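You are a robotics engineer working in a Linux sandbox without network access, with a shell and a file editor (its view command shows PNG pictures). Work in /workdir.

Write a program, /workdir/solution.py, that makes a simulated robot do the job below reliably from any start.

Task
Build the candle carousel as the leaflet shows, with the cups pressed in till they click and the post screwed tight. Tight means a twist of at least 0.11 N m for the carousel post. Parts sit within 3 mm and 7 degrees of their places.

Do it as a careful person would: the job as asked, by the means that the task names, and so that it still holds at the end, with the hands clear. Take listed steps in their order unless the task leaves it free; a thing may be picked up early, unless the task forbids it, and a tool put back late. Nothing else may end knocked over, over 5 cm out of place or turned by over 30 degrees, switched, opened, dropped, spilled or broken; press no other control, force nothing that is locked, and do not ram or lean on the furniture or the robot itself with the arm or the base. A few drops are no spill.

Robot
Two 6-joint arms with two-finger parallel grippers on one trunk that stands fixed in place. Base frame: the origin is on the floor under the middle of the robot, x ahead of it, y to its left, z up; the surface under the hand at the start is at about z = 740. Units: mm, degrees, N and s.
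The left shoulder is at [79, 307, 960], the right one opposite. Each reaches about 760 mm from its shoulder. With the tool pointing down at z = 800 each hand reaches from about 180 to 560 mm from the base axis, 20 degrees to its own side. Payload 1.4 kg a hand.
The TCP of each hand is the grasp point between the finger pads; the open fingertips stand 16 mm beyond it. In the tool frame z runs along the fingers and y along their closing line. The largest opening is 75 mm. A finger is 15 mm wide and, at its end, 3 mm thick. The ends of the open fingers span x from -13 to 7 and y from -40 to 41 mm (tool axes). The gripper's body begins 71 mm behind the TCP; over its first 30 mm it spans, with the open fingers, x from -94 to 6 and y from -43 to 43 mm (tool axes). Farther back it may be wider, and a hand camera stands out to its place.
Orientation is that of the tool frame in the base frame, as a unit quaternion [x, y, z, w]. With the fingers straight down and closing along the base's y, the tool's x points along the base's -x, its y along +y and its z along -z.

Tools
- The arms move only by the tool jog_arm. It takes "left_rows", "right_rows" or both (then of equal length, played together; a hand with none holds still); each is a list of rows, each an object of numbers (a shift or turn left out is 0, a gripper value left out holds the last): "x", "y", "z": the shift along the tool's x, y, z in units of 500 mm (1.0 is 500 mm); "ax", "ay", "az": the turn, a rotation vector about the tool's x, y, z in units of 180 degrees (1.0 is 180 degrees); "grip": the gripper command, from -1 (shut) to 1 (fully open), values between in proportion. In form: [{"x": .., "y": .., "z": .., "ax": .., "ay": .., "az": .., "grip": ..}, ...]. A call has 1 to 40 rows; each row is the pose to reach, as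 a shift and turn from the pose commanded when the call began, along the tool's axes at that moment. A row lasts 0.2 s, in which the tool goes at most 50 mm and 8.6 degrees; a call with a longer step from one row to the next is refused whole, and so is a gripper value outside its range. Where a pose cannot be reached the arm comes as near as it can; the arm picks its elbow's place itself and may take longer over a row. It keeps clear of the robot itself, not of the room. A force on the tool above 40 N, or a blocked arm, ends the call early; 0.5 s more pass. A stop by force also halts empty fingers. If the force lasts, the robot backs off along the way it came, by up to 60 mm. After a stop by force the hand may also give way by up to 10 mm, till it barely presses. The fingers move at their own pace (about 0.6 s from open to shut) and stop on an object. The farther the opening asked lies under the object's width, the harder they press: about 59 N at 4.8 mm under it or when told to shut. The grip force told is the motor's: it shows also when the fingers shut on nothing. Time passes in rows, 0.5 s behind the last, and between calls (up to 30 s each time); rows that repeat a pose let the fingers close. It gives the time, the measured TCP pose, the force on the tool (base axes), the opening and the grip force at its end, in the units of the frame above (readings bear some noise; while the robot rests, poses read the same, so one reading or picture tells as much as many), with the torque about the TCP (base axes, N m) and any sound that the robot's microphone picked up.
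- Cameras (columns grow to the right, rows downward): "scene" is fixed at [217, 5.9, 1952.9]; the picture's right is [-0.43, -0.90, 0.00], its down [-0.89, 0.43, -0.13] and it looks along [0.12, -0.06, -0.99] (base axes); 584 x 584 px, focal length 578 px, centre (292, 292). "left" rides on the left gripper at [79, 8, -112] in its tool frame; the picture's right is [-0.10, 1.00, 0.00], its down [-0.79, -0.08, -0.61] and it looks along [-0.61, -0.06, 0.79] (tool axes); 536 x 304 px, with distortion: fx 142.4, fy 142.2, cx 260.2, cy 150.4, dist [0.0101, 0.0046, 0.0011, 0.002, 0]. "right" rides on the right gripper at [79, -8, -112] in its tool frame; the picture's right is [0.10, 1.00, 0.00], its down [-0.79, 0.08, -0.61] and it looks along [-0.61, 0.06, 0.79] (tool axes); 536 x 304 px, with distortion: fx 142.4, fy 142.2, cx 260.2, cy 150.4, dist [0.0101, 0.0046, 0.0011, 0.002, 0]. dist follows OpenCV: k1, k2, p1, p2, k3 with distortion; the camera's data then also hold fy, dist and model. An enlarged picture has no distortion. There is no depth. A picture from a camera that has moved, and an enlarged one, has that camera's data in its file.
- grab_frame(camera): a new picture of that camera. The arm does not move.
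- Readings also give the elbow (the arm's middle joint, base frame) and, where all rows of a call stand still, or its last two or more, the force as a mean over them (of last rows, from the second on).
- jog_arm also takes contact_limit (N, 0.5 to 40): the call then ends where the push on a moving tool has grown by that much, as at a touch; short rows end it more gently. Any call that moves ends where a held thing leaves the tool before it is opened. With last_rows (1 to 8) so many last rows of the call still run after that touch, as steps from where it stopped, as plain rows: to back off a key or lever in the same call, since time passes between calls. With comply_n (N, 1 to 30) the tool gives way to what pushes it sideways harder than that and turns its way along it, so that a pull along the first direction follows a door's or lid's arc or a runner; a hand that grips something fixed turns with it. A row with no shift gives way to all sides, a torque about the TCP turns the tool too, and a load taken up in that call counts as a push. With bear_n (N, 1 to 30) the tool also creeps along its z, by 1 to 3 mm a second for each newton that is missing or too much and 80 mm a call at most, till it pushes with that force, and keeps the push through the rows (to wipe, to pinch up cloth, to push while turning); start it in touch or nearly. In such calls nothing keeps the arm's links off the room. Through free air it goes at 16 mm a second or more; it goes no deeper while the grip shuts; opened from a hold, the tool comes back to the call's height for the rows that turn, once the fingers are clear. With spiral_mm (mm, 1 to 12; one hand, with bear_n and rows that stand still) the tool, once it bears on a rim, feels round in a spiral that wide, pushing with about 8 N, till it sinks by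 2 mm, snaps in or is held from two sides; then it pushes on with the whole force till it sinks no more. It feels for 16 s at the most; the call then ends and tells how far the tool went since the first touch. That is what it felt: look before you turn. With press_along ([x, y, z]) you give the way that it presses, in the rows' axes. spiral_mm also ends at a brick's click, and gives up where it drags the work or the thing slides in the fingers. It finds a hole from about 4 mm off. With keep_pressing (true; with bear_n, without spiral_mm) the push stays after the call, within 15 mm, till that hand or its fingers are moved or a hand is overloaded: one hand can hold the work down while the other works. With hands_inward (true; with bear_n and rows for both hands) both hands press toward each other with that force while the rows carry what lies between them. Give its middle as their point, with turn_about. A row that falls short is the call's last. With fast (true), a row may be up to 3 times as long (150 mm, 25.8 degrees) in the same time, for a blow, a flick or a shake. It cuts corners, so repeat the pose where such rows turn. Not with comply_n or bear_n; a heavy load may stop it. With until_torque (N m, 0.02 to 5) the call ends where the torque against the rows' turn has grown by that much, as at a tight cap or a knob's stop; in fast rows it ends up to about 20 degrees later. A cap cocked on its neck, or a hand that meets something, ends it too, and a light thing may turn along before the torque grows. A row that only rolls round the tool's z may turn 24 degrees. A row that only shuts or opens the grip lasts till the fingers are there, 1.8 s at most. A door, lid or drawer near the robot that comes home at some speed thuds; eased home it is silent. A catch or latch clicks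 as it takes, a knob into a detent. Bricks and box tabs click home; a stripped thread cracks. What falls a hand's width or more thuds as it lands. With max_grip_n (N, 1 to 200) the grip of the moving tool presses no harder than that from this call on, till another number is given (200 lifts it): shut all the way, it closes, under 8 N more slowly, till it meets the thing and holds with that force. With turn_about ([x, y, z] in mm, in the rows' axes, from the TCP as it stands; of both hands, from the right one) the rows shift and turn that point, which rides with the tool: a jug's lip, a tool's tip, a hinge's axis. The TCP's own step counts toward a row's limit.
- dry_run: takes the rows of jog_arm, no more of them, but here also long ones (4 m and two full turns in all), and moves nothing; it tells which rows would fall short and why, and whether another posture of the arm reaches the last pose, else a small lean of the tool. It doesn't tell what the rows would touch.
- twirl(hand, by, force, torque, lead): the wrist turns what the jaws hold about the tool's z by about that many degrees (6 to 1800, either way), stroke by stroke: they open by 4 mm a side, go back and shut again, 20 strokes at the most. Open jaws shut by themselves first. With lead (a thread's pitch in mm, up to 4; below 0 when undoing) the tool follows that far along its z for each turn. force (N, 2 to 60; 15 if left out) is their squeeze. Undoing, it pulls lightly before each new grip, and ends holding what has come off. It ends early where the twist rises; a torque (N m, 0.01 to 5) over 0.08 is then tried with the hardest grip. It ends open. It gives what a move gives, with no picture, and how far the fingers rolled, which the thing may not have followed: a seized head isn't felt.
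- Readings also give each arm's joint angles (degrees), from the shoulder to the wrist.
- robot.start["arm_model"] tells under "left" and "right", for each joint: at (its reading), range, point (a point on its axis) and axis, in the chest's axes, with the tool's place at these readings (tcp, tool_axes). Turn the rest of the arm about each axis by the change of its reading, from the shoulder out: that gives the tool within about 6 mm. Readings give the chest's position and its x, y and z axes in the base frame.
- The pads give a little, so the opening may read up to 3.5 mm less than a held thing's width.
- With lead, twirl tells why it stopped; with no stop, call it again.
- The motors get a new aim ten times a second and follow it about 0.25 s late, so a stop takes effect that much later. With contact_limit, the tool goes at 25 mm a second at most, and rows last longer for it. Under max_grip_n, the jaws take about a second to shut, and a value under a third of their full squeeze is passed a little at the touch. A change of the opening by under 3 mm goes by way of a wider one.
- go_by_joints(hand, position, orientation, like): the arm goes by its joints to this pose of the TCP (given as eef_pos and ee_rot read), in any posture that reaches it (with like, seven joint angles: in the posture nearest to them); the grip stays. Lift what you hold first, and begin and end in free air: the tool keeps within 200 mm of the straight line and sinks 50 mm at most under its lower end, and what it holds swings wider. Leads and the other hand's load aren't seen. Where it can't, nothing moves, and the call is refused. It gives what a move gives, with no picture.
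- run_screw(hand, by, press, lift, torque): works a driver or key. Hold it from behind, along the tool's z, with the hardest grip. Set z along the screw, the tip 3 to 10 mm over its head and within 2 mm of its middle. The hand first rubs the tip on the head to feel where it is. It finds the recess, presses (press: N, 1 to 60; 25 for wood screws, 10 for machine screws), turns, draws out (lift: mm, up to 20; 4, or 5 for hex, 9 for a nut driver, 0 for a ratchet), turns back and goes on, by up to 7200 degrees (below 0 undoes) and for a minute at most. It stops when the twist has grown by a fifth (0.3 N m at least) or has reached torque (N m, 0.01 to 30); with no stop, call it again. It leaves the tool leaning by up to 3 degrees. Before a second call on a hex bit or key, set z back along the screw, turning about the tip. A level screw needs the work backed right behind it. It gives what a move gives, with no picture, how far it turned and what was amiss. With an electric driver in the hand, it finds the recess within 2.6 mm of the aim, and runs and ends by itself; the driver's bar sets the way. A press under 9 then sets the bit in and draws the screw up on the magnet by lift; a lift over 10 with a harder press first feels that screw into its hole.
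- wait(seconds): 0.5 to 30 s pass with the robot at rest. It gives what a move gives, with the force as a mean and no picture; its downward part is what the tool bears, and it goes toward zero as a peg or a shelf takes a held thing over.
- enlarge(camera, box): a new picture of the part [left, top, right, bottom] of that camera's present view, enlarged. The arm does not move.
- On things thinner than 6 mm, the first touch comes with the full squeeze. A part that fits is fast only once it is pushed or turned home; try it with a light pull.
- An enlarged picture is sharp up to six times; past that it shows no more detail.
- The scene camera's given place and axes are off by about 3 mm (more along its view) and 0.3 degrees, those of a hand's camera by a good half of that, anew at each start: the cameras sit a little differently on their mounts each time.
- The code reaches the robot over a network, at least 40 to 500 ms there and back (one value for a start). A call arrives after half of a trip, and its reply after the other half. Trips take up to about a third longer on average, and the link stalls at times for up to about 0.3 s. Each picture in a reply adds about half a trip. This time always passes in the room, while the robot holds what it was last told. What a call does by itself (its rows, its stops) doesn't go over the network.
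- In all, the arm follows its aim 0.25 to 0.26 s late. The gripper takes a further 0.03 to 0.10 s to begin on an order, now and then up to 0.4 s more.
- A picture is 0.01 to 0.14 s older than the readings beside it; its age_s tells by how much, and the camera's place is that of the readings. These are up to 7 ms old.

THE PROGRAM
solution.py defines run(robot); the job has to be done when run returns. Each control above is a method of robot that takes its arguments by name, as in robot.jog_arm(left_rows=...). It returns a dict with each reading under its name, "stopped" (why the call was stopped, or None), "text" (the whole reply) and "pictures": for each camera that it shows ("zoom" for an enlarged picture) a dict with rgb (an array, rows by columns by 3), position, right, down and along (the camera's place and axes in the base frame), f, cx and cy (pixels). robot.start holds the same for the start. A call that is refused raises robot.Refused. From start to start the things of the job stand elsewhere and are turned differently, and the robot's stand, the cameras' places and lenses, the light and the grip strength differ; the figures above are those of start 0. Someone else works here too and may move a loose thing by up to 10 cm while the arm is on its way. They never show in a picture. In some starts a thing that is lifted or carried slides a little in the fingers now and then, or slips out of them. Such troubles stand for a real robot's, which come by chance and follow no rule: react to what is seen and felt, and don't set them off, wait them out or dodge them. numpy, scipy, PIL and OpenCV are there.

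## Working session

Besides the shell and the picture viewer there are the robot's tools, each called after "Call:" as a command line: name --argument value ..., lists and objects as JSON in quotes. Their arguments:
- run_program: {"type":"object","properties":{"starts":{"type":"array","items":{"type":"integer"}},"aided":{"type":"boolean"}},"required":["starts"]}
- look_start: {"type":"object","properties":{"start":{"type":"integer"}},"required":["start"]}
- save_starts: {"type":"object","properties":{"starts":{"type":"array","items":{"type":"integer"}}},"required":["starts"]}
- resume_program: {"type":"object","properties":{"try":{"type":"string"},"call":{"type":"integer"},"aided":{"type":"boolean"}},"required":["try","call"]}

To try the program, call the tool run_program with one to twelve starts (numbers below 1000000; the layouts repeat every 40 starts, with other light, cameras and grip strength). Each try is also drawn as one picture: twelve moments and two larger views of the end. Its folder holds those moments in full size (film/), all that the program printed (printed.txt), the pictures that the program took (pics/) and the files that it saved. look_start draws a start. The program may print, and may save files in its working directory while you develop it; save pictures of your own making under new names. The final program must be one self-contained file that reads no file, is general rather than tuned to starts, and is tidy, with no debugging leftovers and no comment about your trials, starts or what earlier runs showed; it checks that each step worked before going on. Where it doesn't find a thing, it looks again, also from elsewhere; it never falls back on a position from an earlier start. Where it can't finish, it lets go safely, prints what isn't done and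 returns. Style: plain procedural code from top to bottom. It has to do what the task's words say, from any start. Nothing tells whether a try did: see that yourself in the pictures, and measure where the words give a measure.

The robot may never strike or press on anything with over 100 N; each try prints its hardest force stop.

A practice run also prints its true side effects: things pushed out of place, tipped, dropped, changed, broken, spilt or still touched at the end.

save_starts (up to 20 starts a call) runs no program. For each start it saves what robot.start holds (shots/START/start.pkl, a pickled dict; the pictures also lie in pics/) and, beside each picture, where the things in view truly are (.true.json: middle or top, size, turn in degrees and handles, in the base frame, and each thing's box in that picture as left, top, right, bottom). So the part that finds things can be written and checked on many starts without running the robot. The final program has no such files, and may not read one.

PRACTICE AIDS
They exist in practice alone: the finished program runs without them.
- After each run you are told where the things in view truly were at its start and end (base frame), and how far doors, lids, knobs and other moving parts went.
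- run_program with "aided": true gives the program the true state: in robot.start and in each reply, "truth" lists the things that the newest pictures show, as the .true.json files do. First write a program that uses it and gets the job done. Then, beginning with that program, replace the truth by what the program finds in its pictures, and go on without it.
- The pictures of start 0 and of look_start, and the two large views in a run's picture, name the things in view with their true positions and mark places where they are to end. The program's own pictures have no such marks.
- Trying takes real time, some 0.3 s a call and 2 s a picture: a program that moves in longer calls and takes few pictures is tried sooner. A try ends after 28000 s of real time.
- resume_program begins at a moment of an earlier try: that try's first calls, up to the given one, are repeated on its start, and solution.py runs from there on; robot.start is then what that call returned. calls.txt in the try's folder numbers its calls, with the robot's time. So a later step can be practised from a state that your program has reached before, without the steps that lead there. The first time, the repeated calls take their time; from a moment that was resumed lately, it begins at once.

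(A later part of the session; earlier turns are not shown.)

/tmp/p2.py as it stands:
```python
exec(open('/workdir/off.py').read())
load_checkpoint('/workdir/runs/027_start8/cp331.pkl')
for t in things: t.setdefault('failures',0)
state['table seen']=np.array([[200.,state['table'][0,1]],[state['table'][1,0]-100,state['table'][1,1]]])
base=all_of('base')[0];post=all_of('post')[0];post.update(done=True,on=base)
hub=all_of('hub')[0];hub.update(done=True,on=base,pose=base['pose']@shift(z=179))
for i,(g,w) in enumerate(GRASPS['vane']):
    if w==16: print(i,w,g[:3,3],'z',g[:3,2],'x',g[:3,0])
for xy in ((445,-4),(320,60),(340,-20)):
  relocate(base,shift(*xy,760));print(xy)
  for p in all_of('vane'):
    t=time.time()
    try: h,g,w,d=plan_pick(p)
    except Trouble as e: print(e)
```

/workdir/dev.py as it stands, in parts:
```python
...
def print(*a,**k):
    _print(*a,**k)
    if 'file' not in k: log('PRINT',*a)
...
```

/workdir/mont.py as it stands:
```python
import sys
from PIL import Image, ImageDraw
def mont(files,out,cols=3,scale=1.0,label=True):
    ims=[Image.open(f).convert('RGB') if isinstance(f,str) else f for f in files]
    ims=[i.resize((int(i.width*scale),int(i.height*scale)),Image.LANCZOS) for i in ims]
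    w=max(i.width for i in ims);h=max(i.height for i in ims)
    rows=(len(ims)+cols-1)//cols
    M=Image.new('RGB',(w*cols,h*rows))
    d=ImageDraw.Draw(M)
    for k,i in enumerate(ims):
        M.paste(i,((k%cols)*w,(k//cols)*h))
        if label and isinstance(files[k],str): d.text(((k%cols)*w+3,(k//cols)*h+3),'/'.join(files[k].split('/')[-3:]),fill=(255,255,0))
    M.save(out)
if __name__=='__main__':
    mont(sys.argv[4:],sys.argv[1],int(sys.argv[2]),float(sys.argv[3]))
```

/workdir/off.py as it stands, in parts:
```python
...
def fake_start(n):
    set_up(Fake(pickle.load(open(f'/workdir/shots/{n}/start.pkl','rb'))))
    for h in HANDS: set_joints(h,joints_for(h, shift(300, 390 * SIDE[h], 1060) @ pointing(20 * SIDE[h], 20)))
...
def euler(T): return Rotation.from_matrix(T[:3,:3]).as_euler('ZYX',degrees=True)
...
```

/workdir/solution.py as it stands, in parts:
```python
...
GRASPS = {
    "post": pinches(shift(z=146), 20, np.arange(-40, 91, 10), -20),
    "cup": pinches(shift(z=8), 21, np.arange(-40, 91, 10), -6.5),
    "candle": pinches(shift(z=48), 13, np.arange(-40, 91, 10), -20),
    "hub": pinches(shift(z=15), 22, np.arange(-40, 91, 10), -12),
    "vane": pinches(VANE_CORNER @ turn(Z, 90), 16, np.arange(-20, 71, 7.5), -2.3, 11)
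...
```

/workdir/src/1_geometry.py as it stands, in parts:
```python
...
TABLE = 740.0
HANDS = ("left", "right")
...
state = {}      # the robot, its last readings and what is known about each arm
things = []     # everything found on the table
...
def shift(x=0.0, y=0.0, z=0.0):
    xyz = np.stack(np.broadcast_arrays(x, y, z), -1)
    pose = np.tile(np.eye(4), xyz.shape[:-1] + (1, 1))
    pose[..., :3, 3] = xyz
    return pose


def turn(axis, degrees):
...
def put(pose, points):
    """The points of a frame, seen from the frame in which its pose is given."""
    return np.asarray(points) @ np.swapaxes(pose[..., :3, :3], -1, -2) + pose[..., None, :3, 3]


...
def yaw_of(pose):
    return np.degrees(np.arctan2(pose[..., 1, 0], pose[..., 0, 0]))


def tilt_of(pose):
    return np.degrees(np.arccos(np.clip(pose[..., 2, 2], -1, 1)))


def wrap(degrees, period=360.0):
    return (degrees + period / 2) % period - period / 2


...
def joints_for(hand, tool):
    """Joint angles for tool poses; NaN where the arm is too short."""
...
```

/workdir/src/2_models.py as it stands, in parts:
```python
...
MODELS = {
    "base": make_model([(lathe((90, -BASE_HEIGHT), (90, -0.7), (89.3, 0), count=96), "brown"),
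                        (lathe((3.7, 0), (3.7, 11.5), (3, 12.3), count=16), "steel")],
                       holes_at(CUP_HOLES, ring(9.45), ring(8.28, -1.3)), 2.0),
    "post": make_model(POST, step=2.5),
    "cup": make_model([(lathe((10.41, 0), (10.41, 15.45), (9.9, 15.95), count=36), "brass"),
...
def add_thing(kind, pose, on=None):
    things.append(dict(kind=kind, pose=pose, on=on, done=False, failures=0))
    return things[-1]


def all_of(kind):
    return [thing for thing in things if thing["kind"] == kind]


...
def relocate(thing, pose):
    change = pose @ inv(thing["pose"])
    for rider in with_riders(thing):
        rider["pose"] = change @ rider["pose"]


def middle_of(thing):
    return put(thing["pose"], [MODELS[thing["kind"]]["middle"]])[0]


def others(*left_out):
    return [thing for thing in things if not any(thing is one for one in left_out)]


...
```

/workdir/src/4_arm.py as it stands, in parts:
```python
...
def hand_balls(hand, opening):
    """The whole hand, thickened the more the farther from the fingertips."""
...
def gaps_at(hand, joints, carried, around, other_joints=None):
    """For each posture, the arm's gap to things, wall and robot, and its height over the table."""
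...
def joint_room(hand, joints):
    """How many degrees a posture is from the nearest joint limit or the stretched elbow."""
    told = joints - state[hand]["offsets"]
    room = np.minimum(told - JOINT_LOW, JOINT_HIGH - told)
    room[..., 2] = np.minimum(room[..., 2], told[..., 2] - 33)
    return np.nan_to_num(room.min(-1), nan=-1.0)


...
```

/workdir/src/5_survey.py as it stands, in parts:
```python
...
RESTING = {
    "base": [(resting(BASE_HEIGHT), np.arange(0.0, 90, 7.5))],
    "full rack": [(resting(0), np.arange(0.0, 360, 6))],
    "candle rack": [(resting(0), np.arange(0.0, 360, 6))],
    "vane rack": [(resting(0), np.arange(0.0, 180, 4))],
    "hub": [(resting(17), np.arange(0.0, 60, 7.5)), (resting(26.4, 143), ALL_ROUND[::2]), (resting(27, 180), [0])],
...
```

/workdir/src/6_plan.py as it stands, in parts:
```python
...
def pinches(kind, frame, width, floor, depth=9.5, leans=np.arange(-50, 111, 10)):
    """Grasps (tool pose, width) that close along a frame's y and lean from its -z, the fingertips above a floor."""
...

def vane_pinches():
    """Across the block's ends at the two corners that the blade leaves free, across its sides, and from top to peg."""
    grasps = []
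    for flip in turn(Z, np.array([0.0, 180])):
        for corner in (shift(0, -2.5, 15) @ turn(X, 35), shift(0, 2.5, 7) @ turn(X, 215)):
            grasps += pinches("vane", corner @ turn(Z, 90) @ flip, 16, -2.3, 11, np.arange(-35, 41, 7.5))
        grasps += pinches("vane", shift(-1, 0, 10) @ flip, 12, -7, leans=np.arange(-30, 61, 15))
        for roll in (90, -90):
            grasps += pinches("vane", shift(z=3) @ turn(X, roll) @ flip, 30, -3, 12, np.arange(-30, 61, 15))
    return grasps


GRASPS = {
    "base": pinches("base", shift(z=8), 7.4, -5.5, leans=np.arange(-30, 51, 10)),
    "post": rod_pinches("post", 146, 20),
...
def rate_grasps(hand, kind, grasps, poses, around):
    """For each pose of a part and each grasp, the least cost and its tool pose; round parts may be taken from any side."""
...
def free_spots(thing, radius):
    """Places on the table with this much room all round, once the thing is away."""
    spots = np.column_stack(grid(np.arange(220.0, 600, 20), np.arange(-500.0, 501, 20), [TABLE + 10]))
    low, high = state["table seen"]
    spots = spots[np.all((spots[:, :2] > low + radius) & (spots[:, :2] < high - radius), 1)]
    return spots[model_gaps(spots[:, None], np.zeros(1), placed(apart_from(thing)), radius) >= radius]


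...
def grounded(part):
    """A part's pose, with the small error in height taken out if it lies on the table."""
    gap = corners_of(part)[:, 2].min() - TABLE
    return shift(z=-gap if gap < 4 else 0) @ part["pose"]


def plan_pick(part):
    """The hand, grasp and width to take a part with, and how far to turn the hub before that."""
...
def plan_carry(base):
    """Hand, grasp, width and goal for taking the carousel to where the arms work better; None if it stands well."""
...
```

```bash
cd /workdir && cat > /tmp/p3.py <<'EOF'
exec(open('/tmp/p2.py').read().split("for i,(g,w)")[0])
relocate(base,shift(340,-20,760))
for n,p in enumerate(all_of('vane')):
    pose=grounded(p);print(n,pose[:3,3],euler(pose))
    for hand in HANDS[1:]:
      for around in (others(p),[]):
        c,t=rate_grasps(hand,'vane',GRASPS['vane'],[pose],around)
        print(hand,{i:round(x) for i,x in enumerate(c[0]) if np.isfinite(x)})
p=all_of('vane')[1];pose=grounded(p)
for k in (3,4,5,6,7,8,9,10,42,43,44,45,46,47):
    T=pose@GRASPS['vane'][k][0];j=joints_for('right',T);print(k,round(180-tilt_of(T)),j,joint_room('right',j),gaps_at('right',j[None],hand_balls('right',28),others(p)))
EOF
python /tmp/p3.py
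```

```text
0 [ 264.13 -114.68  746.37] [ 66.68  -3.61 -75.61]
right {}
right {}
1 [ 549.96 -313.33  746.43] [-127.     -4.31  -75.64]
right {}
right {}
2 [ 514.53 -421.05  746.4 ] [ -3.66  -3.59 -75.39]
right {6: 22, 7: 10, 8: 5, 9: 4, 10: 3, 42: 3, 43: 5, 44: 11, 45: 20, 46: 33, 47: 50, 48: 70}
right {5: 14, 6: 10, 7: 7, 8: 5, 9: 4, 10: 3, 42: 3, 43: 5, 44: 11, 45: 20, 46: 33, 47: 50, 48: 70}
3 [ 530.65 -134.59  746.38] [-42.69  -4.07 -75.78]
right {}
right {}
4 [ 324.89 -388.71  746.34] [-64.5   -3.69 -75.82]
right {7: 12, 8: 3, 9: 2, 10: 1}
right {5: 11, 6: 8, 7: 5, 8: 3, 9: 2, 10: 1}
5 [ 459.71 -190.43  757.03] [-160.49   -1.45  -35.18]
right {0: 28, 1: 24, 2: 22, 3: 20, 4: 19, 5: 18, 6: 20, 7: 24, 8: 32, 9: 44, 10: 59, 43: 24, 44: 22, 45: 20, 46: 19, 47: 19, 48: 20, 49: 25, 50: 33, 51: 45, 52: 68, 66: 26, 67: 33, 68: 47}
right {0: 11, 1: 8, 2: 6, 3: 4, 4: 3, 5: 3, 6: 4, 7: 8, 8: 16, 9: 27, 10: 42, 42: 12, 43: 8, 44: 6, 45: 4, 46: 3, 47: 3, 48: 4, 49: 9, 50: 17, 51: 29, 52: 51, 66: 12, 67: 19, 68: 36, 69: 63}
3 53 [-10.72    nan    nan    nan  71.71  19.66] -1.0 [[nan nan]]
4 46 [-10.15    nan    nan    nan  73.98  22.23] -1.0 [[nan nan]]
5 38 [-9.47   nan   nan   nan 76.52 24.59] -1.0 [[nan nan]]
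6 31 [-8.69   nan   nan   nan 79.35 26.71] -1.0 [[nan nan]]
7 24 [-7.78   nan   nan   nan 82.44 28.61] -1.0 [[nan nan]]
8 16 [-6.75   nan   nan   nan 85.8  30.26] -1.0 [[nan nan]]
9 9 [-5.59   nan   nan   nan 89.41 31.67] -1.0 [[nan nan]]
10 4 [-4.31   nan   nan   nan 93.28 32.8 ] -1.0 [[nan nan]]
42 7 [   0.2    62.47   56.49   68.13   90.01 -142.59] -23.57167960455692 [[25.    8.91]]
43 14 [  -1.4    73.33   34.9    84.95   85.82 -144.39] -25.37484192199335 [[25.    8.04]]
44 21 [  -2.91     nan     nan     nan   81.99 -146.51] -1.0 [[nan nan]]
45 28 [  -4.3      nan     nan     nan   78.52 -148.9 ] -1.0 [[nan nan]]
46 36 [  -5.58     nan     nan     nan   75.42 -151.55] -1.0 [[nan nan]]
47 43 [  -6.74     nan     nan     nan   72.71 -154.43] -1.0 [[nan nan]]
```

```bash
cd /workdir && python - <<'EOF'
p='src/6_plan.py';s=open(p).read()
a=s.index('def vane_pinches');b=s.index('GRASPS = {')
s=s[:a]+'''def vane_pinches():
    """Across the block's ends at the two corners that the blade leaves free, across its sides, and from top to peg."""
    grasps = []
    for flip in turn(Z, np.array([0.0, 180])):
        for corner in (shift(0, -2.5, 15) @ turn(X, 35), shift(0, 2.5, 7) @ turn(X, 215)):
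            grasps += pinches("vane", corner @ turn(Z, 90) @ flip, 16, -2.3, 11, np.arange(-35, 86, 7.5))
        grasps += pinches("vane", shift(-1, 0, 10) @ flip, 12, -7, leans=np.arange(-30, 61, 15))
        for rest, _ in RESTING["vane"][:2]:
            middle = put(rest, [(0, 0, 3)])[0]
            grasps += pinches("vane", inv(rest) @ shift(*middle[:2], TABLE + 5) @ flip, 31, -3.5, 12, np.arange(-10, 51, 15))
    return grasps


'''+s[b:]
open(p,'w').write(s)
EOF
cat > /tmp/p4.py <<'EOF'
exec(open('/tmp/p2.py').read().split("for i,(g,w)")[0])
print(len(GRASPS['vane']),[w for g,w in GRASPS['vane']])
for way in range(3):
  rest=RESTING['vane'][way][0];print('way',way)
  for d in (230,300,400,480,540,600,640):
    poses=shift(60+d,-300)@turn(Z,np.arange(0,360,15.))@rest
    c,t=rate_grasps('right','vane',GRASPS['vane'],poses,[])
    print(d,' '.join('%3.0f'%x for x in c.min(1)))
relocate(base,shift(340,-20,760))
for p in all_of('vane'):
    t=time.time()
    try: h,g,w,d=plan_pick(p);print(w,time.time()-t)
    except Trouble as e: print(e)
EOF
python /tmp/p4.py
```

```text
101 [16, 16, 16, 16, 16, 16, 16, 16, 16, 16, 16, 16, 16, 16, 16, 16, 16, 16, 16, 16, 16, 16, 16, 16, 16, 16, 16, 16, 16, 16, 16, 16, 16, 16, 12, 12, 12, 12, 12, 12, 31, 31, 31, 31, 31, 31, 31, 31, 31, 31, 16, 16, 16, 16, 16, 16, 16, 16, 16, 16, 16, 16, 16, 16, 16, 16, 16, 16, 16, 16, 16, 16, 16, 16, 16, 16, 16, 16, 16, 16, 16, 16, 16, 16, 12, 12, 12, 12, 12, 12, 12, 31, 31, 31, 31, 31, 31, 31, 31, 31, 31]
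way 0
230   0   1   1   2   2   3   3   3   2   2   1   1   0   1   1   1   1   1   0   1   1   1   1   1
300   0   1   1   2   1   1   1   1   2   2   1   1   0   1   1   2   1   1   0   1   1   1   1   1
400   0   1   1   2   1   1   1   1   2   2   1   1   0   1   1   2   1   1   0   1   1   2   1   1
480   0   1   1   2   1   1   1   1   2   2   1   1   0   1   1   2   2   3   2   1   1   2   1   1
540   7   3   6   5   4   4   3   4  11   9   8   8   7   8   8   9  18  12   8   8   9   9   8   8
600 inf inf  15  23  20  20  19  20  34  52 inf inf inf inf inf  71  46  30  29  29  30  40  74 inf
640 inf inf inf  52  34  33  32  34  51  81 inf inf inf inf inf inf inf  63  45  46  60 inf inf inf
way 1
230   0   1   1   2   2   3   3   3   2   2   1   1   0   1   1   2   2   1   1   1   1   2   1   1
300   0   1   1   2   2   3   3   3   2   2   1   1   0   1   1   2   2   1   1   1   1   2   1   1
400   0   1   1   2   2   3   3   3   2   2   1   1   0   1   1   2   2   1   1   1   2   2   1   1
480   0   1   1   2   2   3   3   3   2   2   1   1   0   1   1   2   2   2   1   1   2   2   1   1
540   3   4   8   9   9   9   9   9  19   9   8   8   7   8   8   9  11  11   6   4   4   5   3   3
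600 inf inf  22  32  21  23  30  31  47 inf inf inf inf inf inf inf inf  36  20  20  21  21  51 inf
640 inf inf inf  54  47  46  46  48 inf inf inf inf inf inf inf inf inf inf inf inf inf inf inf inf
way 2
230   3   3   2   2   1   1   1   1   1   2   2   3   3   3   2   2   1   1   1   1   2   2   2   3
300   3   3   2   2   1   1   1   1   1   2   2   3   3   3   2   2   1   1   1   1   2   2   2   3
400   3   3   2   2   2   1   1   1   1   2   2   3   3   3   2   2   1   1   1   1   2   2   2   3
480   3   4   4   3   3   2   2   1   1   2   2   3   3   3   2   2   1   1   1   2   3   3   4   4
540 inf inf  17  23  15  14   6   6   6   7   8   4   3   4   4   7   6   6   6   6  14  16  17 inf
600 inf inf inf  60  41  27  24  25  26  26  29 inf inf inf  18  26  25  24  24  25  40  59 inf inf
640 inf inf inf inf  62  58  39  39  42  59 inf inf inf inf inf  59  40  39  39  43  58 inf inf inf
no way was found to take the vane to its place
plan vane right 92 pick 2 onward 76 finish inf best pick 2 best finish 20 turn 0 tilts 5 77
31 4.574760437011719
plan vane right 52 pick 11 onward 38 finish 38 best pick 1 best finish 20 turn 0.0 tilts 21 55
16 4.537737131118774
plan vane right 41 pick 2 onward 76 finish inf best pick 2 best finish 20 turn 0 tilts 5 77
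31 4.743740081787109
plan vane right 41 pick 2 onward 76 finish inf best pick 1 best finish 20 turn 0 tilts 5 77
31 4.481159687042236
plan vane right 2 pick 22 onward 20 finish 20 best pick 18 best finish 20 turn 0.0 tilts 20 15
16 1.9488351345062256
```

```bash
cd /workdir && cat > /tmp/p5.py <<'EOF'
exec(open('/tmp/p2.py').read().split("for i,(g,w)")[0])
rest=RESTING['vane'][0][0]
for yaw in (0,180):
  pose=shift(660,-300)@turn(Z,yaw)@rest
  for k in list(range(40,45))+list(range(91,96)):
    T=pose@GRASPS['vane'][k][0];j=joints_for('right',T);print(yaw,k,round(180-tilt_of(T)),T[:3,3],j,joint_room('right',j),gaps_at('right',j[None],hand_balls('right',43),[]))
print(state['right']['root'],state['right']['offsets'])
EOF
python /tmp/p5.py; cat tr.py; python tr.py 14
```

```text
0 40 10 [ 661.05 -297.08  758.3 ] [ 0.13   nan   nan   nan 89.98  0.12] -1.0 [[nan nan]]
0 41 5 [ 657.91 -297.08  757.85] [ 0.14   nan   nan   nan 90.01  0.14] -1.0 [[nan nan]]
0 42 20 [ 654.91 -297.08  758.14] [ 0.15   nan   nan   nan 90.05  0.14] -1.0 [[nan nan]]
0 43 35 [ 652.25 -297.08  757.3 ] [ 0.16 62.43 63.85 18.72 90.09  0.13] 31.55080036427239 [[25.    0.45]]
0 44 50 [ 650.11 -297.08  755.39] [  0.17  55.17  88.25 -13.43  90.13   0.11] 55.95270245750106 [[25.    0.17]]
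0 91 10 [ 658.85 -297.08  758.3 ] [   0.16   68.69   49.39   51.92   90.03 -179.84] -60.82600188571641 [[25.    0.85]]
0 92 5 [ 661.99 -297.08  757.85] [   0.15     nan     nan     nan   89.99 -179.85] -1.0 [[nan nan]]
0 93 20 [ 664.99 -297.08  758.14] [   0.14     nan     nan     nan   89.95 -179.87] -1.0 [[nan nan]]
0 94 35 [ 667.65 -297.08  757.3 ] [   0.13     nan     nan     nan   89.93 -179.9 ] -1.0 [[nan nan]]
0 95 50 [ 669.79 -297.08  755.39] [   0.12     nan     nan     nan   89.91 -179.92] -1.0 [[nan nan]]
180 40 10 [ 658.95 -302.92  758.3 ] [ -0.48  68.74  49.31  51.96  89.92 179.53] -62.54386355018917 [[25.    0.85]]
180 41 5 [ 662.09 -302.92  757.85] [ -0.44    nan    nan    nan  90.04 179.56] -1.0 [[nan nan]]
180 42 20 [ 665.09 -302.92  758.14] [ -0.41    nan    nan    nan  90.14 179.62] -1.0 [[nan nan]]
180 43 35 [ 667.75 -302.92  757.3 ] [ -0.38    nan    nan    nan  90.22 179.69] -1.0 [[nan nan]]
180 44 50 [ 669.89 -302.92  755.39] [ -0.35    nan    nan    nan  90.27 179.77] -1.0 [[nan nan]]
180 91 10 [ 661.15 -302.92  758.3 ] [-0.37   nan   nan   nan 90.06 -0.37] -1.0 [[nan nan]]
180 92 5 [ 658.01 -302.92  757.85] [-0.4    nan   nan   nan 89.97 -0.4 ] -1.0 [[nan nan]]
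180 93 20 [ 655.01 -302.92  758.14] [-0.43   nan   nan   nan 89.85 -0.41] -1.0 [[nan nan]]
180 94 35 [ 652.35 -302.92  757.3 ] [-0.47 62.46 63.79 18.75 89.73 -0.39] 31.489766486179548 [[25.    0.45]]
180 95 50 [ 650.21 -302.92  755.39] [ -0.51  55.19  88.21 -13.4   89.61  -0.33] 55.90949896772236 [[25.    0.17]]
[ 3.44  1.45 -6.21] [-0.66  0.26 -0.7   4.19  1.51 -1.01]
import json,sys
for s in sys.argv[1:]:
    T={}
    for c in ['scene','left','right']:
        for t in json.load(open(f'shots/{s}/pics/000_{c}.true.json'))['things']:
            T[(t['name'],tuple(t['centre']))]=t
    print('start',s, json.load(open(f'shots/{s}/pics/000_scene.json'))['position'])
    by={}
    for k,t in T.items(): by.setdefault(t['name'],[]).append(t)
    for n,l in by.items():
        print('  ',n,l[0]['size'],' '.join('(%d,%d,%d y%d t%d)'%(*t['centre'],t['yaw'],t['tilt']) for t in l))
start 14 [-23.1, -1013.7, 2265.1]
   carousel base [180.0, 180.0, 33.0] (414,33,756 y-74 t0)
   small red candle [13.0, 13.0, 81.0] (562,373,788 y-96 t0) (557,334,788 y-96 t0) (553,294,788 y-96 t0) (549,254,788 y-96 t0)
   rotor hub [88.0, 88.0, 44.0] (372,-218,762 y162 t0)
   rotor vane [80.0, 32.0, 35.0] (613,-212,751 y119 t144) (394,-417,750 y-169 t76) (623,-67,750 y-35 t76) (637,-418,750 y-95 t76) (420,-334,750 y-33 t76) (485,-456,750 y-98 t76)
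   candle cup [36.0, 36.0, 28.0] (362,345,754 y-110 t0) (384,226,754 y-111 t0) (725,259,754 y122 t0) (450,434,754 y74 t0)
```

```bash
cd /workdir && sed -i 's/(gap > 0.5) \& (height > 0.5)/(gap > 0.5) \& (height > -0.3)/' src/6_plan.py && cat > /tmp/p6.py <<'EOF'
exec(open('/workdir/off.py').read())
def truth(s):
    T={}
    for c in ['scene','left','right']:
        for t in json.load(open(f'/workdir/shots/{s}/pics/000_{c}.true.json'))['things']: T[(t['name'],tuple(t['centre']))]=t
    return list(T.values())
def layout(s):
    fake_start(s);state['floor']=TABLE;state['wall']=700;state['table seen']=np.array([[200.,-650],[850,550]])
    for t in truth(s):
        c=np.array(t['centre']);n=t['name']
        if n=='carousel base': add_thing('base',shift(*c[:2],760)@turn(Z,t['yaw']+45))['done']=True
        if n=='rotor hub': add_thing('hub',shift(*c[:2],757))
        if n=='candle cup': add_thing('cup',shift(*c[:2],752))
        if n=='small red candle': add_thing('candle',shift(*c[:2],748))
        if n=='rotor vane':
            way={76:0,77:0,75:0,144:2,145:2}.get(round(t['tilt']))
            if way is None: continue
            p=turn(Z,t['yaw'])@RESTING['vane'][way][0];m=put(p,[(32,0,5.3)])[0];add_thing('vane',shift(*(c-m)[:2])@p)
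if __name__=='__main__':
  for s in map(int,sys.argv[1:]):
    layout(s)
    if not all_of('base'): print(s,'no base');continue
    base=all_of('base')[0];r=plan_carry(base);print('START',s,base['pose'][:2,3],r and (r[0],r[3][:2,3]))
    if r: relocate(base,r[3])
    add_thing('post',base['pose'].copy(),base)['done']=True
    things[:]=[t for t in things if t['kind'] not in('cup','candle')]
    r=plan_carry(base);print('   then',r and (r[0],r[3][:2,3]))
    if r: relocate(base,r[3])
    things[:]=[t for t in things if t['kind']!='hub'];add_thing('hub',base['pose']@shift(z=179),base)['done']=True
    for p in all_of('vane'):
        print('  d %.0f yaw %.0f'%(norm(p['pose'][:2,3]-[60,-300]),yaw_of(p['pose'])),end=' ')
        try: plan_pick(p)
        except Trouble as e: print(e)
EOF
(python /tmp/p6.py 0 1 2 3 4 5 6 7 9 > /tmp/a.txt &  python /tmp/p6.py 10 11 12 13 14 15 16 17 18 19 > /tmp/b.txt; wait); cat /tmp/a.txt /tmp/b.txt | sed 's/plan vane //; s/best pick.*turn/turn/' 
```

```text
START 0 [ 369. -172.] ('right', array([320., -20.]))
   then None
  d 494 yaw 62 right 52 pick 10 onward 39 finish 39 turn 0.0 tilts 22 55
  d 543 yaw -167 right 93 pick 8 onward 84 finish inf turn 0 tilts 20 78
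  d 525 yaw 26 right 52 pick 12 onward 39 finish 39 turn 0.0 tilts 22 55
  d 320 yaw 78 right 52 pick 9 onward 39 finish 39 turn 0.0 tilts 22 55
  d 567 yaw -29 right 43 pick 27 onward 104 finish inf turn 0 tilts 35 79
START 1 [ 519. -109.] ('right', array([320.,  -0.]))
   then None
  d 555 yaw 140 right 53 pick 21 onward 35 finish 35 turn 0.0 tilts 30 48
  d 598 yaw 122 right 54 pick 38 onward 32 finish 32 turn 0.0 tilts 37 40
  d 576 yaw -125 right 14 pick 29 onward 92 finish inf turn 0 tilts 28 105
  d 476 yaw 75 right 52 pick 10 onward 39 finish 39 turn 0.0 tilts 22 55
  d 429 yaw 164 right 52 pick 13 onward 39 finish 39 turn 0.0 tilts 22 55
  d 375 yaw 179 right 10 pick 2 onward 75 finish 167 turn 0 tilts 5 75
START 2 [533. -10.] ('right', array([320.,  40.]))
   then None
  d 554 yaw 78 right 52 pick 10 onward 39 finish 39 turn 0.0 tilts 22 55
  d 552 yaw 87 right 52 pick 10 onward 39 finish 39 turn 0.0 tilts 22 55
  d 372 yaw -98 right 92 pick 2 onward 77 finish inf turn 0 tilts 5 77
  d 417 yaw 139 right 52 pick 12 onward 39 finish 39 turn 0.0 tilts 22 55
  d 407 yaw 76 right 52 pick 9 onward 39 finish 39 turn 0.0 tilts 22 55
START 3 [496. -19.] ('right', array([460.,  20.]))
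   then ('right', array([460., -60.]))
  d 559 yaw -128 right 14 pick 18 onward 98 finish inf turn 0 tilts 28 105
  d 387 yaw 153 right 52 pick 29 onward 39 finish 39 turn 0.0 tilts 22 55
  d 557 yaw -176 right 93 pick 8 onward 84 finish inf turn 0 tilts 20 78
  d 306 yaw 60 left 52 pick 23 onward 48 finish 48 turn -15.0 tilts 22 55
  d 248 yaw -3 left 52 pick 10 onward 48 finish 48 turn -15.0 tilts 22 55
  d 489 yaw 106 right 52 pick 10 onward 39 finish 39 turn 0.0 tilts 22 55
START 4 [407. -97.] ('right', array([340.,  -0.]))
   then None
  d 289 yaw -137 right 11 pick 1 onward 75 finish 201 turn 0 tilts 7 82
  d 304 yaw 106 no way was found to take the vane to its place
  d 451 yaw 160 right 52 pick 12 onward 48 finish 48 turn -15.0 tilts 22 55
  d 433 yaw -94 right 41 pick 2 onward 73 finish inf turn 0 tilts 5 77
  d 447 yaw 77 right 52 pick 10 onward 48 finish 48 turn -15.0 tilts 22 55
START 5 [475. -22.] ('right', array([320., -40.]))
   then None
  d 349 yaw -57 right 41 pick 2 onward 75 finish inf turn 0 tilts 5 77
  d 639 yaw -53 right 16 pick 45 onward 121 finish inf turn 0 tilts 43 120
  d 580 yaw -127 right 94 pick 29 onward 109 finish inf turn 0 tilts 35 80
  d 436 yaw 141 right 52 pick 12 onward 47 finish 47 turn -15.0 tilts 22 55
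  d 567 yaw -111 right 14 pick 16 onward 93 finish inf turn 0 tilts 28 105
START 6 [ 405. -140.] ('right', array([340., -40.]))
   then None
  d 458 yaw 40 right 52 pick 10 onward 39 finish 39 turn 0.0 tilts 22 55
  d 533 yaw 144 right 93 pick 7 onward 84 finish inf turn 0 tilts 20 78
  d 430 yaw 122 right 52 pick 12 onward 39 finish 39 turn 0.0 tilts 22 55
  d 244 yaw -9 right 52 pick 15 onward 39 finish 39 turn 0.0 tilts 22 55
  d 526 yaw -3 right 52 pick 11 onward 39 finish 39 turn 0.0 tilts 22 55
START 7 [522. -61.] ('right', array([320.,   0.]))
   then None
  d 592 yaw 118 right 53 pick 20 onward 35 finish 35 turn 0.0 tilts 30 48
  d 470 yaw -103 right 92 pick 2 onward 77 finish inf turn 0 tilts 5 77
  d 535 yaw -40 right 42 pick 7 onward 84 finish inf turn 0 tilts 20 77
  d 447 yaw 170 right 92 pick 1 onward 77 finish inf turn 0 tilts 5 77
  d 560 yaw -40 right 42 pick 36 onward 84 finish inf turn 0 tilts 20 77
  d 619 yaw 43 right 54 pick 33 onward 31 finish 31 turn 0.0 tilts 37 40
START 9 [411. -81.] ('right', array([320.,   0.]))
   then None
  d 290 yaw -23 left 54 pick 34 onward 40 finish 40 turn 30.0 tilts 37 40
  d 257 yaw -104 right 6 pick 7 onward 66 finish 66 turn 0.0 tilts 32 45
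  d 478 yaw 12 right 52 pick 12 onward 39 finish 39 turn 0.0 tilts 22 55
  d 386 yaw 101 right 52 pick 12 onward 39 finish 39 turn 0.0 tilts 22 55
  d 555 yaw -154 right 14 pick 23 onward 98 finish inf turn 0 tilts 28 105
  d 488 yaw 74 right 52 pick 10 onward 39 finish 39 turn 0.0 tilts 22 55
START 10 [ 515. -123.] ('right', array([440., -80.]))
   then ('right', array([320., -20.]))
  d 638 yaw -21 left 43 pick 27 onward 104 finish inf turn 0 tilts 35 79
  d 589 yaw 74 right 53 pick 20 onward 44 finish 44 turn -30.0 tilts 30 48
  d 445 yaw -43 right 52 pick 17 onward 48 finish 48 turn 30.0 tilts 22 55
  d 383 yaw -54 right 11 pick 2 onward 75 finish 203 turn 0 tilts 7 82
  d 578 yaw -151 right 94 pick 30 onward 109 finish inf turn 0 tilts 35 80
  d 546 yaw -14 right 52 pick 14 onward 48 finish 48 turn 30.0 tilts 22 55
START 11 [441.  66.] ('left', array([400.,  40.]))
   then ('left', array([320.,  20.]))
  d 639 yaw 57 left 52 pick 9 onward 48 finish 48 turn 30.0 tilts 22 55
  d 483 yaw -58 right 41 pick 2 onward 76 finish inf turn 0 tilts 5 77
  d 525 yaw -100 right 93 pick 9 onward 84 finish inf turn 0 tilts 20 78
  d 532 yaw -55 right 91 pick 8 onward 77 finish inf turn 0 tilts 10 77
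  d 310 yaw 53 right 52 pick 11 onward 39 finish 39 turn 0.0 tilts 22 55
  d 469 yaw -61 right 41 pick 2 onward 76 finish inf turn 0 tilts 5 77
START 12 [389.  17.] ('left', array([320.,   0.]))
   then None
  d 574 yaw 38 left 54 pick 32 onward 31 finish 31 turn 0.0 tilts 37 40
  d 351 yaw -90 right 41 pick 2 onward 74 finish inf turn 0 tilts 5 77
  d 520 yaw 82 right 52 pick 10 onward 48 finish 48 turn -15.0 tilts 22 55
  d 516 yaw -9 right 52 pick 31 onward 48 finish 48 turn -15.0 tilts 22 55
  d 505 yaw 102 right 52 pick 11 onward 48 finish 48 turn -15.0 tilts 22 55
START 13 [ 488. -104.] ('right', array([440., -40.]))
   then ('right', array([ 460., -240.]))
  d 333 yaw -120 right 52 pick 13 onward 48 finish 48 turn -15.0 tilts 22 55
  d 326 yaw 111 right 52 pick 9 onward 48 finish 48 turn -15.0 tilts 22 55
  d 489 yaw 16 right 52 pick 10 onward 48 finish 48 turn -15.0 tilts 22 55
  d 366 yaw -122 right 41 pick 3 onward 85 finish inf turn 0 tilts 5 77
  d 193 yaw 74 right 40 pick 11 onward 85 finish inf turn 0 tilts 10 77
  d 507 yaw -91 right 92 pick 4 onward 85 finish inf turn 0 tilts 5 77
START 14 [414.  33.] ('left', array([320.,   0.]))
   then None
  d 569 yaw 119 no way was found to take the vane to its place
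  d 379 yaw -169 right 10 pick 2 onward 76 finish 166 turn 0 tilts 5 75
  d 588 yaw -35 right 15 pick 30 onward 105 finish inf turn 0 tilts 36 112
  d 581 yaw -95 right 14 pick 28 onward 92 finish inf turn 0 tilts 28 105
  d 331 yaw -33 right 5 pick 13 onward 50 finish 50 turn 0.0 tilts 40 38
  d 442 yaw -98 right 11 pick 1 onward 75 finish 200 turn 0 tilts 7 82
START 15 [405. -68.] ('right', array([320.,  -0.]))
   then None
  d 233 yaw 144 right 52 pick 13 onward 39 finish 39 turn 0.0 tilts 22 55
  d 435 yaw -67 right 41 pick 2 onward 76 finish inf turn 0 tilts 5 77
  d 289 yaw 48 right 52 pick 12 onward 39 finish 39 turn 0.0 tilts 22 55
  d 379 yaw -5 right 52 pick 11 onward 39 finish 39 turn 0.0 tilts 22 55
  d 284 yaw -171 right 92 pick 2 onward 77 finish inf turn 0 tilts 5 77
  d 454 yaw -64 right 41 pick 2 onward 76 finish inf turn 0 tilts 5 77
START 16 [358.   5.] None
   then None
  d 186 yaw -17 right 5 pick 13 onward 50 finish 50 turn 0.0 tilts 40 38
  d 397 yaw -153 right 92 pick 2 onward 77 finish inf turn 0 tilts 5 77
  d 367 yaw -121 right 92 pick 3 onward 77 finish inf turn 0 tilts 5 77
  d 429 yaw 48 right 52 pick 10 onward 39 finish 39 turn 0.0 tilts 22 55
  d 419 yaw -29 right 41 pick 1 onward 77 finish inf turn 0 tilts 5 77
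START 17 [594.  56.] ('left', array([540., 180.]))
   then None
  d 527 yaw 144 left 52 pick 12 onward 48 finish 48 turn -15.0 tilts 22 55
  d 518 yaw 122 right 51 pick 7 onward 88 finish inf turn 0 tilts 15 62
  d 589 yaw 75 right 53 pick 20 onward 104 finish inf turn 0 tilts 30 48
  d 583 yaw -90 right 14 pick 41 onward 100 finish inf turn 0 tilts 28 105
  d 531 yaw -113 right 93 pick 9 onward 95 finish inf turn 0 tilts 20 78
  d 355 yaw -73 right 10 pick 0 onward 84 finish 166 turn 0 tilts 5 75
START 18 [488. -84.] ('right', array([320., -60.]))
   then None
  d 314 yaw -81 right 41 pick 3 onward 76 finish inf turn 0 tilts 5 77
  d 456 yaw 101 right 52 pick 11 onward 39 finish 39 turn 0.0 tilts 22 55
  d 467 yaw -145 right 92 pick 2 onward 76 finish inf turn 0 tilts 5 77
  d 574 yaw -162 right 94 pick 29 onward 105 finish inf turn 0 tilts 35 80
  d 598 yaw 97 right 53 pick 27 onward 35 finish 35 turn 0.0 tilts 30 48
  d 569 yaw -2 right 43 pick 28 onward 105 finish inf turn 0 tilts 35 79
START 19 [413. -74.] ('right', array([360., -80.]))
   then None
  d 460 yaw -21 right 52 pick 30 onward 48 finish 48 turn -15.0 tilts 22 55
  d 504 yaw 163 left 92 pick 1 onward 76 finish inf turn 0 tilts 5 77
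  d 307 yaw -167 right 10 pick 2 onward 75 finish 169 turn 0 tilts 5 75
  d 490 yaw 58 right 52 pick 11 onward 48 finish 48 turn -15.0 tilts 22 55
  d 460 yaw 142 right 52 pick 13 onward 48 finish 48 turn -15.0 tilts 22 55
  d 471 yaw -22 right 52 pick 18 onward 48 finish 48 turn -15.0 tilts 22 55
```

```bash
cd /workdir && cat > /tmp/p7.py <<'EOF'
__name__='x';exec(open('/tmp/p6.py').read())
layout(14);p=all_of('vane')[0]
G=GRASPS['vane']
def feas(poses,around=[]):
    c,t=rate_grasps('right','vane',G,poses,around);return {i:round(x) for i,x in enumerate(c.min(0)) if np.isfinite(x)}
print(feas([p['pose']],others(p)))
for way in range(3): print(way,feas(shift(400,-300)@turn(Z,np.arange(0,360,20.))@RESTING['vane'][way][0]))
print('up',feas(shift(400,-300,950)@turn(Z,np.arange(0,360,20.))))
print([(i,w) for i,(g,w) in enumerate(G) if i==0 or G[i-1][1]!=w])
layout(17)
for t in things: print(t['kind'],middle_of(t))
EOF
python /tmp/p7.py; python tr.py 17
```

```text
{75: 14, 76: 25, 77: 40, 78: 58, 79: 79}
0 {5: 13, 6: 9, 7: 6, 8: 2, 9: 1, 10: 0, 11: 1, 12: 2, 13: 8, 14: 16, 15: 29, 16: 45, 40: 1, 41: 0, 42: 7, 43: 27, 44: 62, 50: 1, 51: 3, 52: 9, 53: 19, 54: 32, 55: 49, 56: 69, 91: 1, 92: 0, 93: 7, 94: 27, 95: 62}
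1 {24: 12, 25: 8, 26: 4, 27: 2, 28: 1, 29: 1, 30: 1, 31: 4, 32: 10, 33: 20, 45: 1, 46: 0, 47: 7, 48: 27, 49: 62, 67: 8, 68: 17, 69: 29, 70: 45, 71: 64, 96: 1, 97: 0, 98: 7, 99: 27, 100: 62}
2 {17: 10, 18: 7, 19: 3, 20: 2, 21: 1, 22: 1, 23: 2, 24: 5, 25: 13, 26: 23, 27: 38, 28: 56, 29: 77, 67: 11, 68: 7, 69: 3, 70: 2, 71: 1, 72: 1, 73: 2, 74: 6, 75: 13, 76: 24, 77: 39, 78: 57, 79: 79}
up {0: 33, 1: 8, 2: 3, 3: 10, 4: 19, 5: 33, 6: 50, 7: 70, 8: 94, 9: 122, 10: 153, 11: 189, 12: 235, 31: 64, 32: 36, 33: 28, 34: 7, 35: 22, 36: 3, 37: 19, 38: 49, 39: 93, 40: 84, 41: 86, 42: 92, 43: 100, 44: 110, 49: 146, 50: 47, 51: 32, 52: 24, 53: 19, 54: 15, 55: 11, 56: 9, 57: 11, 58: 16, 59: 27, 60: 24, 61: 2, 62: 7, 63: 16, 64: 28, 65: 44, 66: 63, 84: 10, 85: 7, 86: 22, 87: 3, 88: 19, 89: 49, 90: 93, 91: 76, 92: 79, 93: 85, 94: 94, 95: 104, 96: 153, 100: 155}
[(0, 16), (34, 12), (40, 31), (50, 16), (84, 12), (91, 31)]
base [594.    56.   756.15]
candle [498. 402. 785.]
candle [482. 365. 785.]
candle [466. 329. 785.]
candle [450. 292. 785.]
hub [394. -86. 762.]
vane [423.02  67.03 749.73]
vane [ 529.03 -443.98  749.73]
vane [ 630.03 -108.01  749.73]
vane [ 647.97 -334.    749.73]
vane [ 576.97 -250.99  749.73]
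vane [ 420.97 -251.01  749.73]
cup [317.    45.   753.98]
cup [637.   327.   753.98]
cup [691.   495.   753.98]
cup [329.   300.   753.98]
start 17 [119.8, 557.8, 1768.9]
   carousel base [180.0, 180.0, 33.0] (594,56,756 y-83 t0)
   small red candle [13.0, 13.0, 81.0] (498,402,788 y-114 t0) (482,365,788 y-114 t0) (466,329,788 y-114 t0) (450,292,788 y-114 t0)
   rotor hub [88.0, 88.0, 44.0] (394,-86,762 y24 t0)
   rotor vane [80.0, 32.0, 35.0] (423,67,750 y144 t76) (529,-444,750 y122 t76) (630,-108,750 y75 t76) (648,-334,750 y-90 t76) (577,-251,750 y-113 t76) (421,-251,750 y-73 t76)
   candle cup [36.0, 36.0, 28.0] (317,45,754 y-118 t0) (637,327,754 y126 t0) (691,495,754 y89 t0) (329,300,754 y-27 t0)
```

```bash
cd /workdir && cat > /tmp/p8.py <<'EOF'
exec(open('/workdir/off.py').read())
from scipy.spatial import Delaunay
S=MODELS['vane']['solids'];C=MODELS['vane']['corners']
def vc(p):
    t=p[Delaunay(p).simplices];v=abs(np.linalg.det(t[:,1:]-t[:,:1]))/6;return v.sum(),(t.mean(1)*v[:,None]).sum(0)/v.sum()
V=[vc(p) for p,c in S];print(V)
for dens in (0.5,1,1.6):
  w=np.array([V[0][0],V[1][0],V[2][0]*dens]);com=sum(a*v[1] for a,v in zip(w,V))/w.sum();print('com',com)
  def h(p,r): R=(turn(Y,p)@turn(X,r))[...,2,:3];return R@com-(R@C.T).min(-1)
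  out=[]
  for r0 in range(-180,180,10):
    p,r=0.,float(r0)
    for i in range(3000):
        a=np.radians(np.arange(0,360,5));P,Rr=p+.3*np.cos(a),r+.3*np.sin(a);H=h(P,Rr);k=H.argmin()
        if H[k]>=h(p,r)-1e-6: break
        p,r=P[k],Rr[k]
    out.append(f'{r0}>{p:.0f},{wrap(r):.0f}')
  print(' '.join(out))
EOF
python /tmp/p8.py
```

```text
[(np.float64(3418.594666666667), array([-0., -0.,  9.])), (np.float64(976.6799999999998), array([-0.  ,  0.  , -5.82])), (np.float64(3890.7351195395886), array([45.02,  0.  , 11.  ]))]
com [13.81  0.    7.33]
-180>0,167 -170>0,167 -160>0,166 -150>0,167 -140>-8,-90 -130>-8,-90 -120>-8,-90 -110>-8,-90 -100>-8,-90 -90>-8,-88 -80>-4,-77 -70>-4,-77 -60>-4,-77 -50>-4,-77 -40>-4,-77 -30>-4,-77 -20>-4,-77 -10>-4,-77 0>-4,-77 10>-4,-77 20>-8,90 30>-8,90 40>-8,90 50>-8,90 60>-8,90 70>-8,90 80>-8,90 90>-8,90 100>-8,90 110>-8,90 120>-0,120 130>0,122 140>-0,121 150>-0,121 160>-0,121 170>0,167
com [21.14  0.    8.19]
-180>7,145 -170>7,145 -160>7,145 -150>7,145 -140>-8,-140 -130>-8,-90 -120>-8,-90 -110>-8,-89 -100>-8,-90 -90>-4,-77 -80>-4,-77 -70>-4,-77 -60>-4,-77 -50>-4,-77 -40>-4,-77 -30>-4,-77 -20>-4,-77 -10>-4,-77 0>-4,-77 10>-4,-77 20>-8,90 30>-8,90 40>-8,90 50>-8,90 60>-8,90 70>-8,90 80>-8,90 90>-8,90 100>-8,90 110>-0,121 120>7,144 130>7,144 140>7,144 150>7,145 160>7,145 170>7,145
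com [26.39  0.    8.81]
-180>7,145 -170>7,145 -160>7,145 -150>7,145 -140>-8,-141 -130>-4,-77 -120>-4,-77 -110>-4,-77 -100>-4,-77 -90>-4,-77 -80>-4,-77 -70>-1,-70 -60>-0,-69 -50>-0,-69 -40>-0,-69 -30>13,-44 -20>13,-44 -10>-0,-69 0>13,-44 10>10,-50 20>-0,-69 30>-8,90 40>-8,90 50>-8,90 60>-8,90 70>-8,90 80>-8,90 90>-8,92 100>7,145 110>7,145 120>7,145 130>7,145 140>7,145 150>7,145 160>7,145 170>7,145
```

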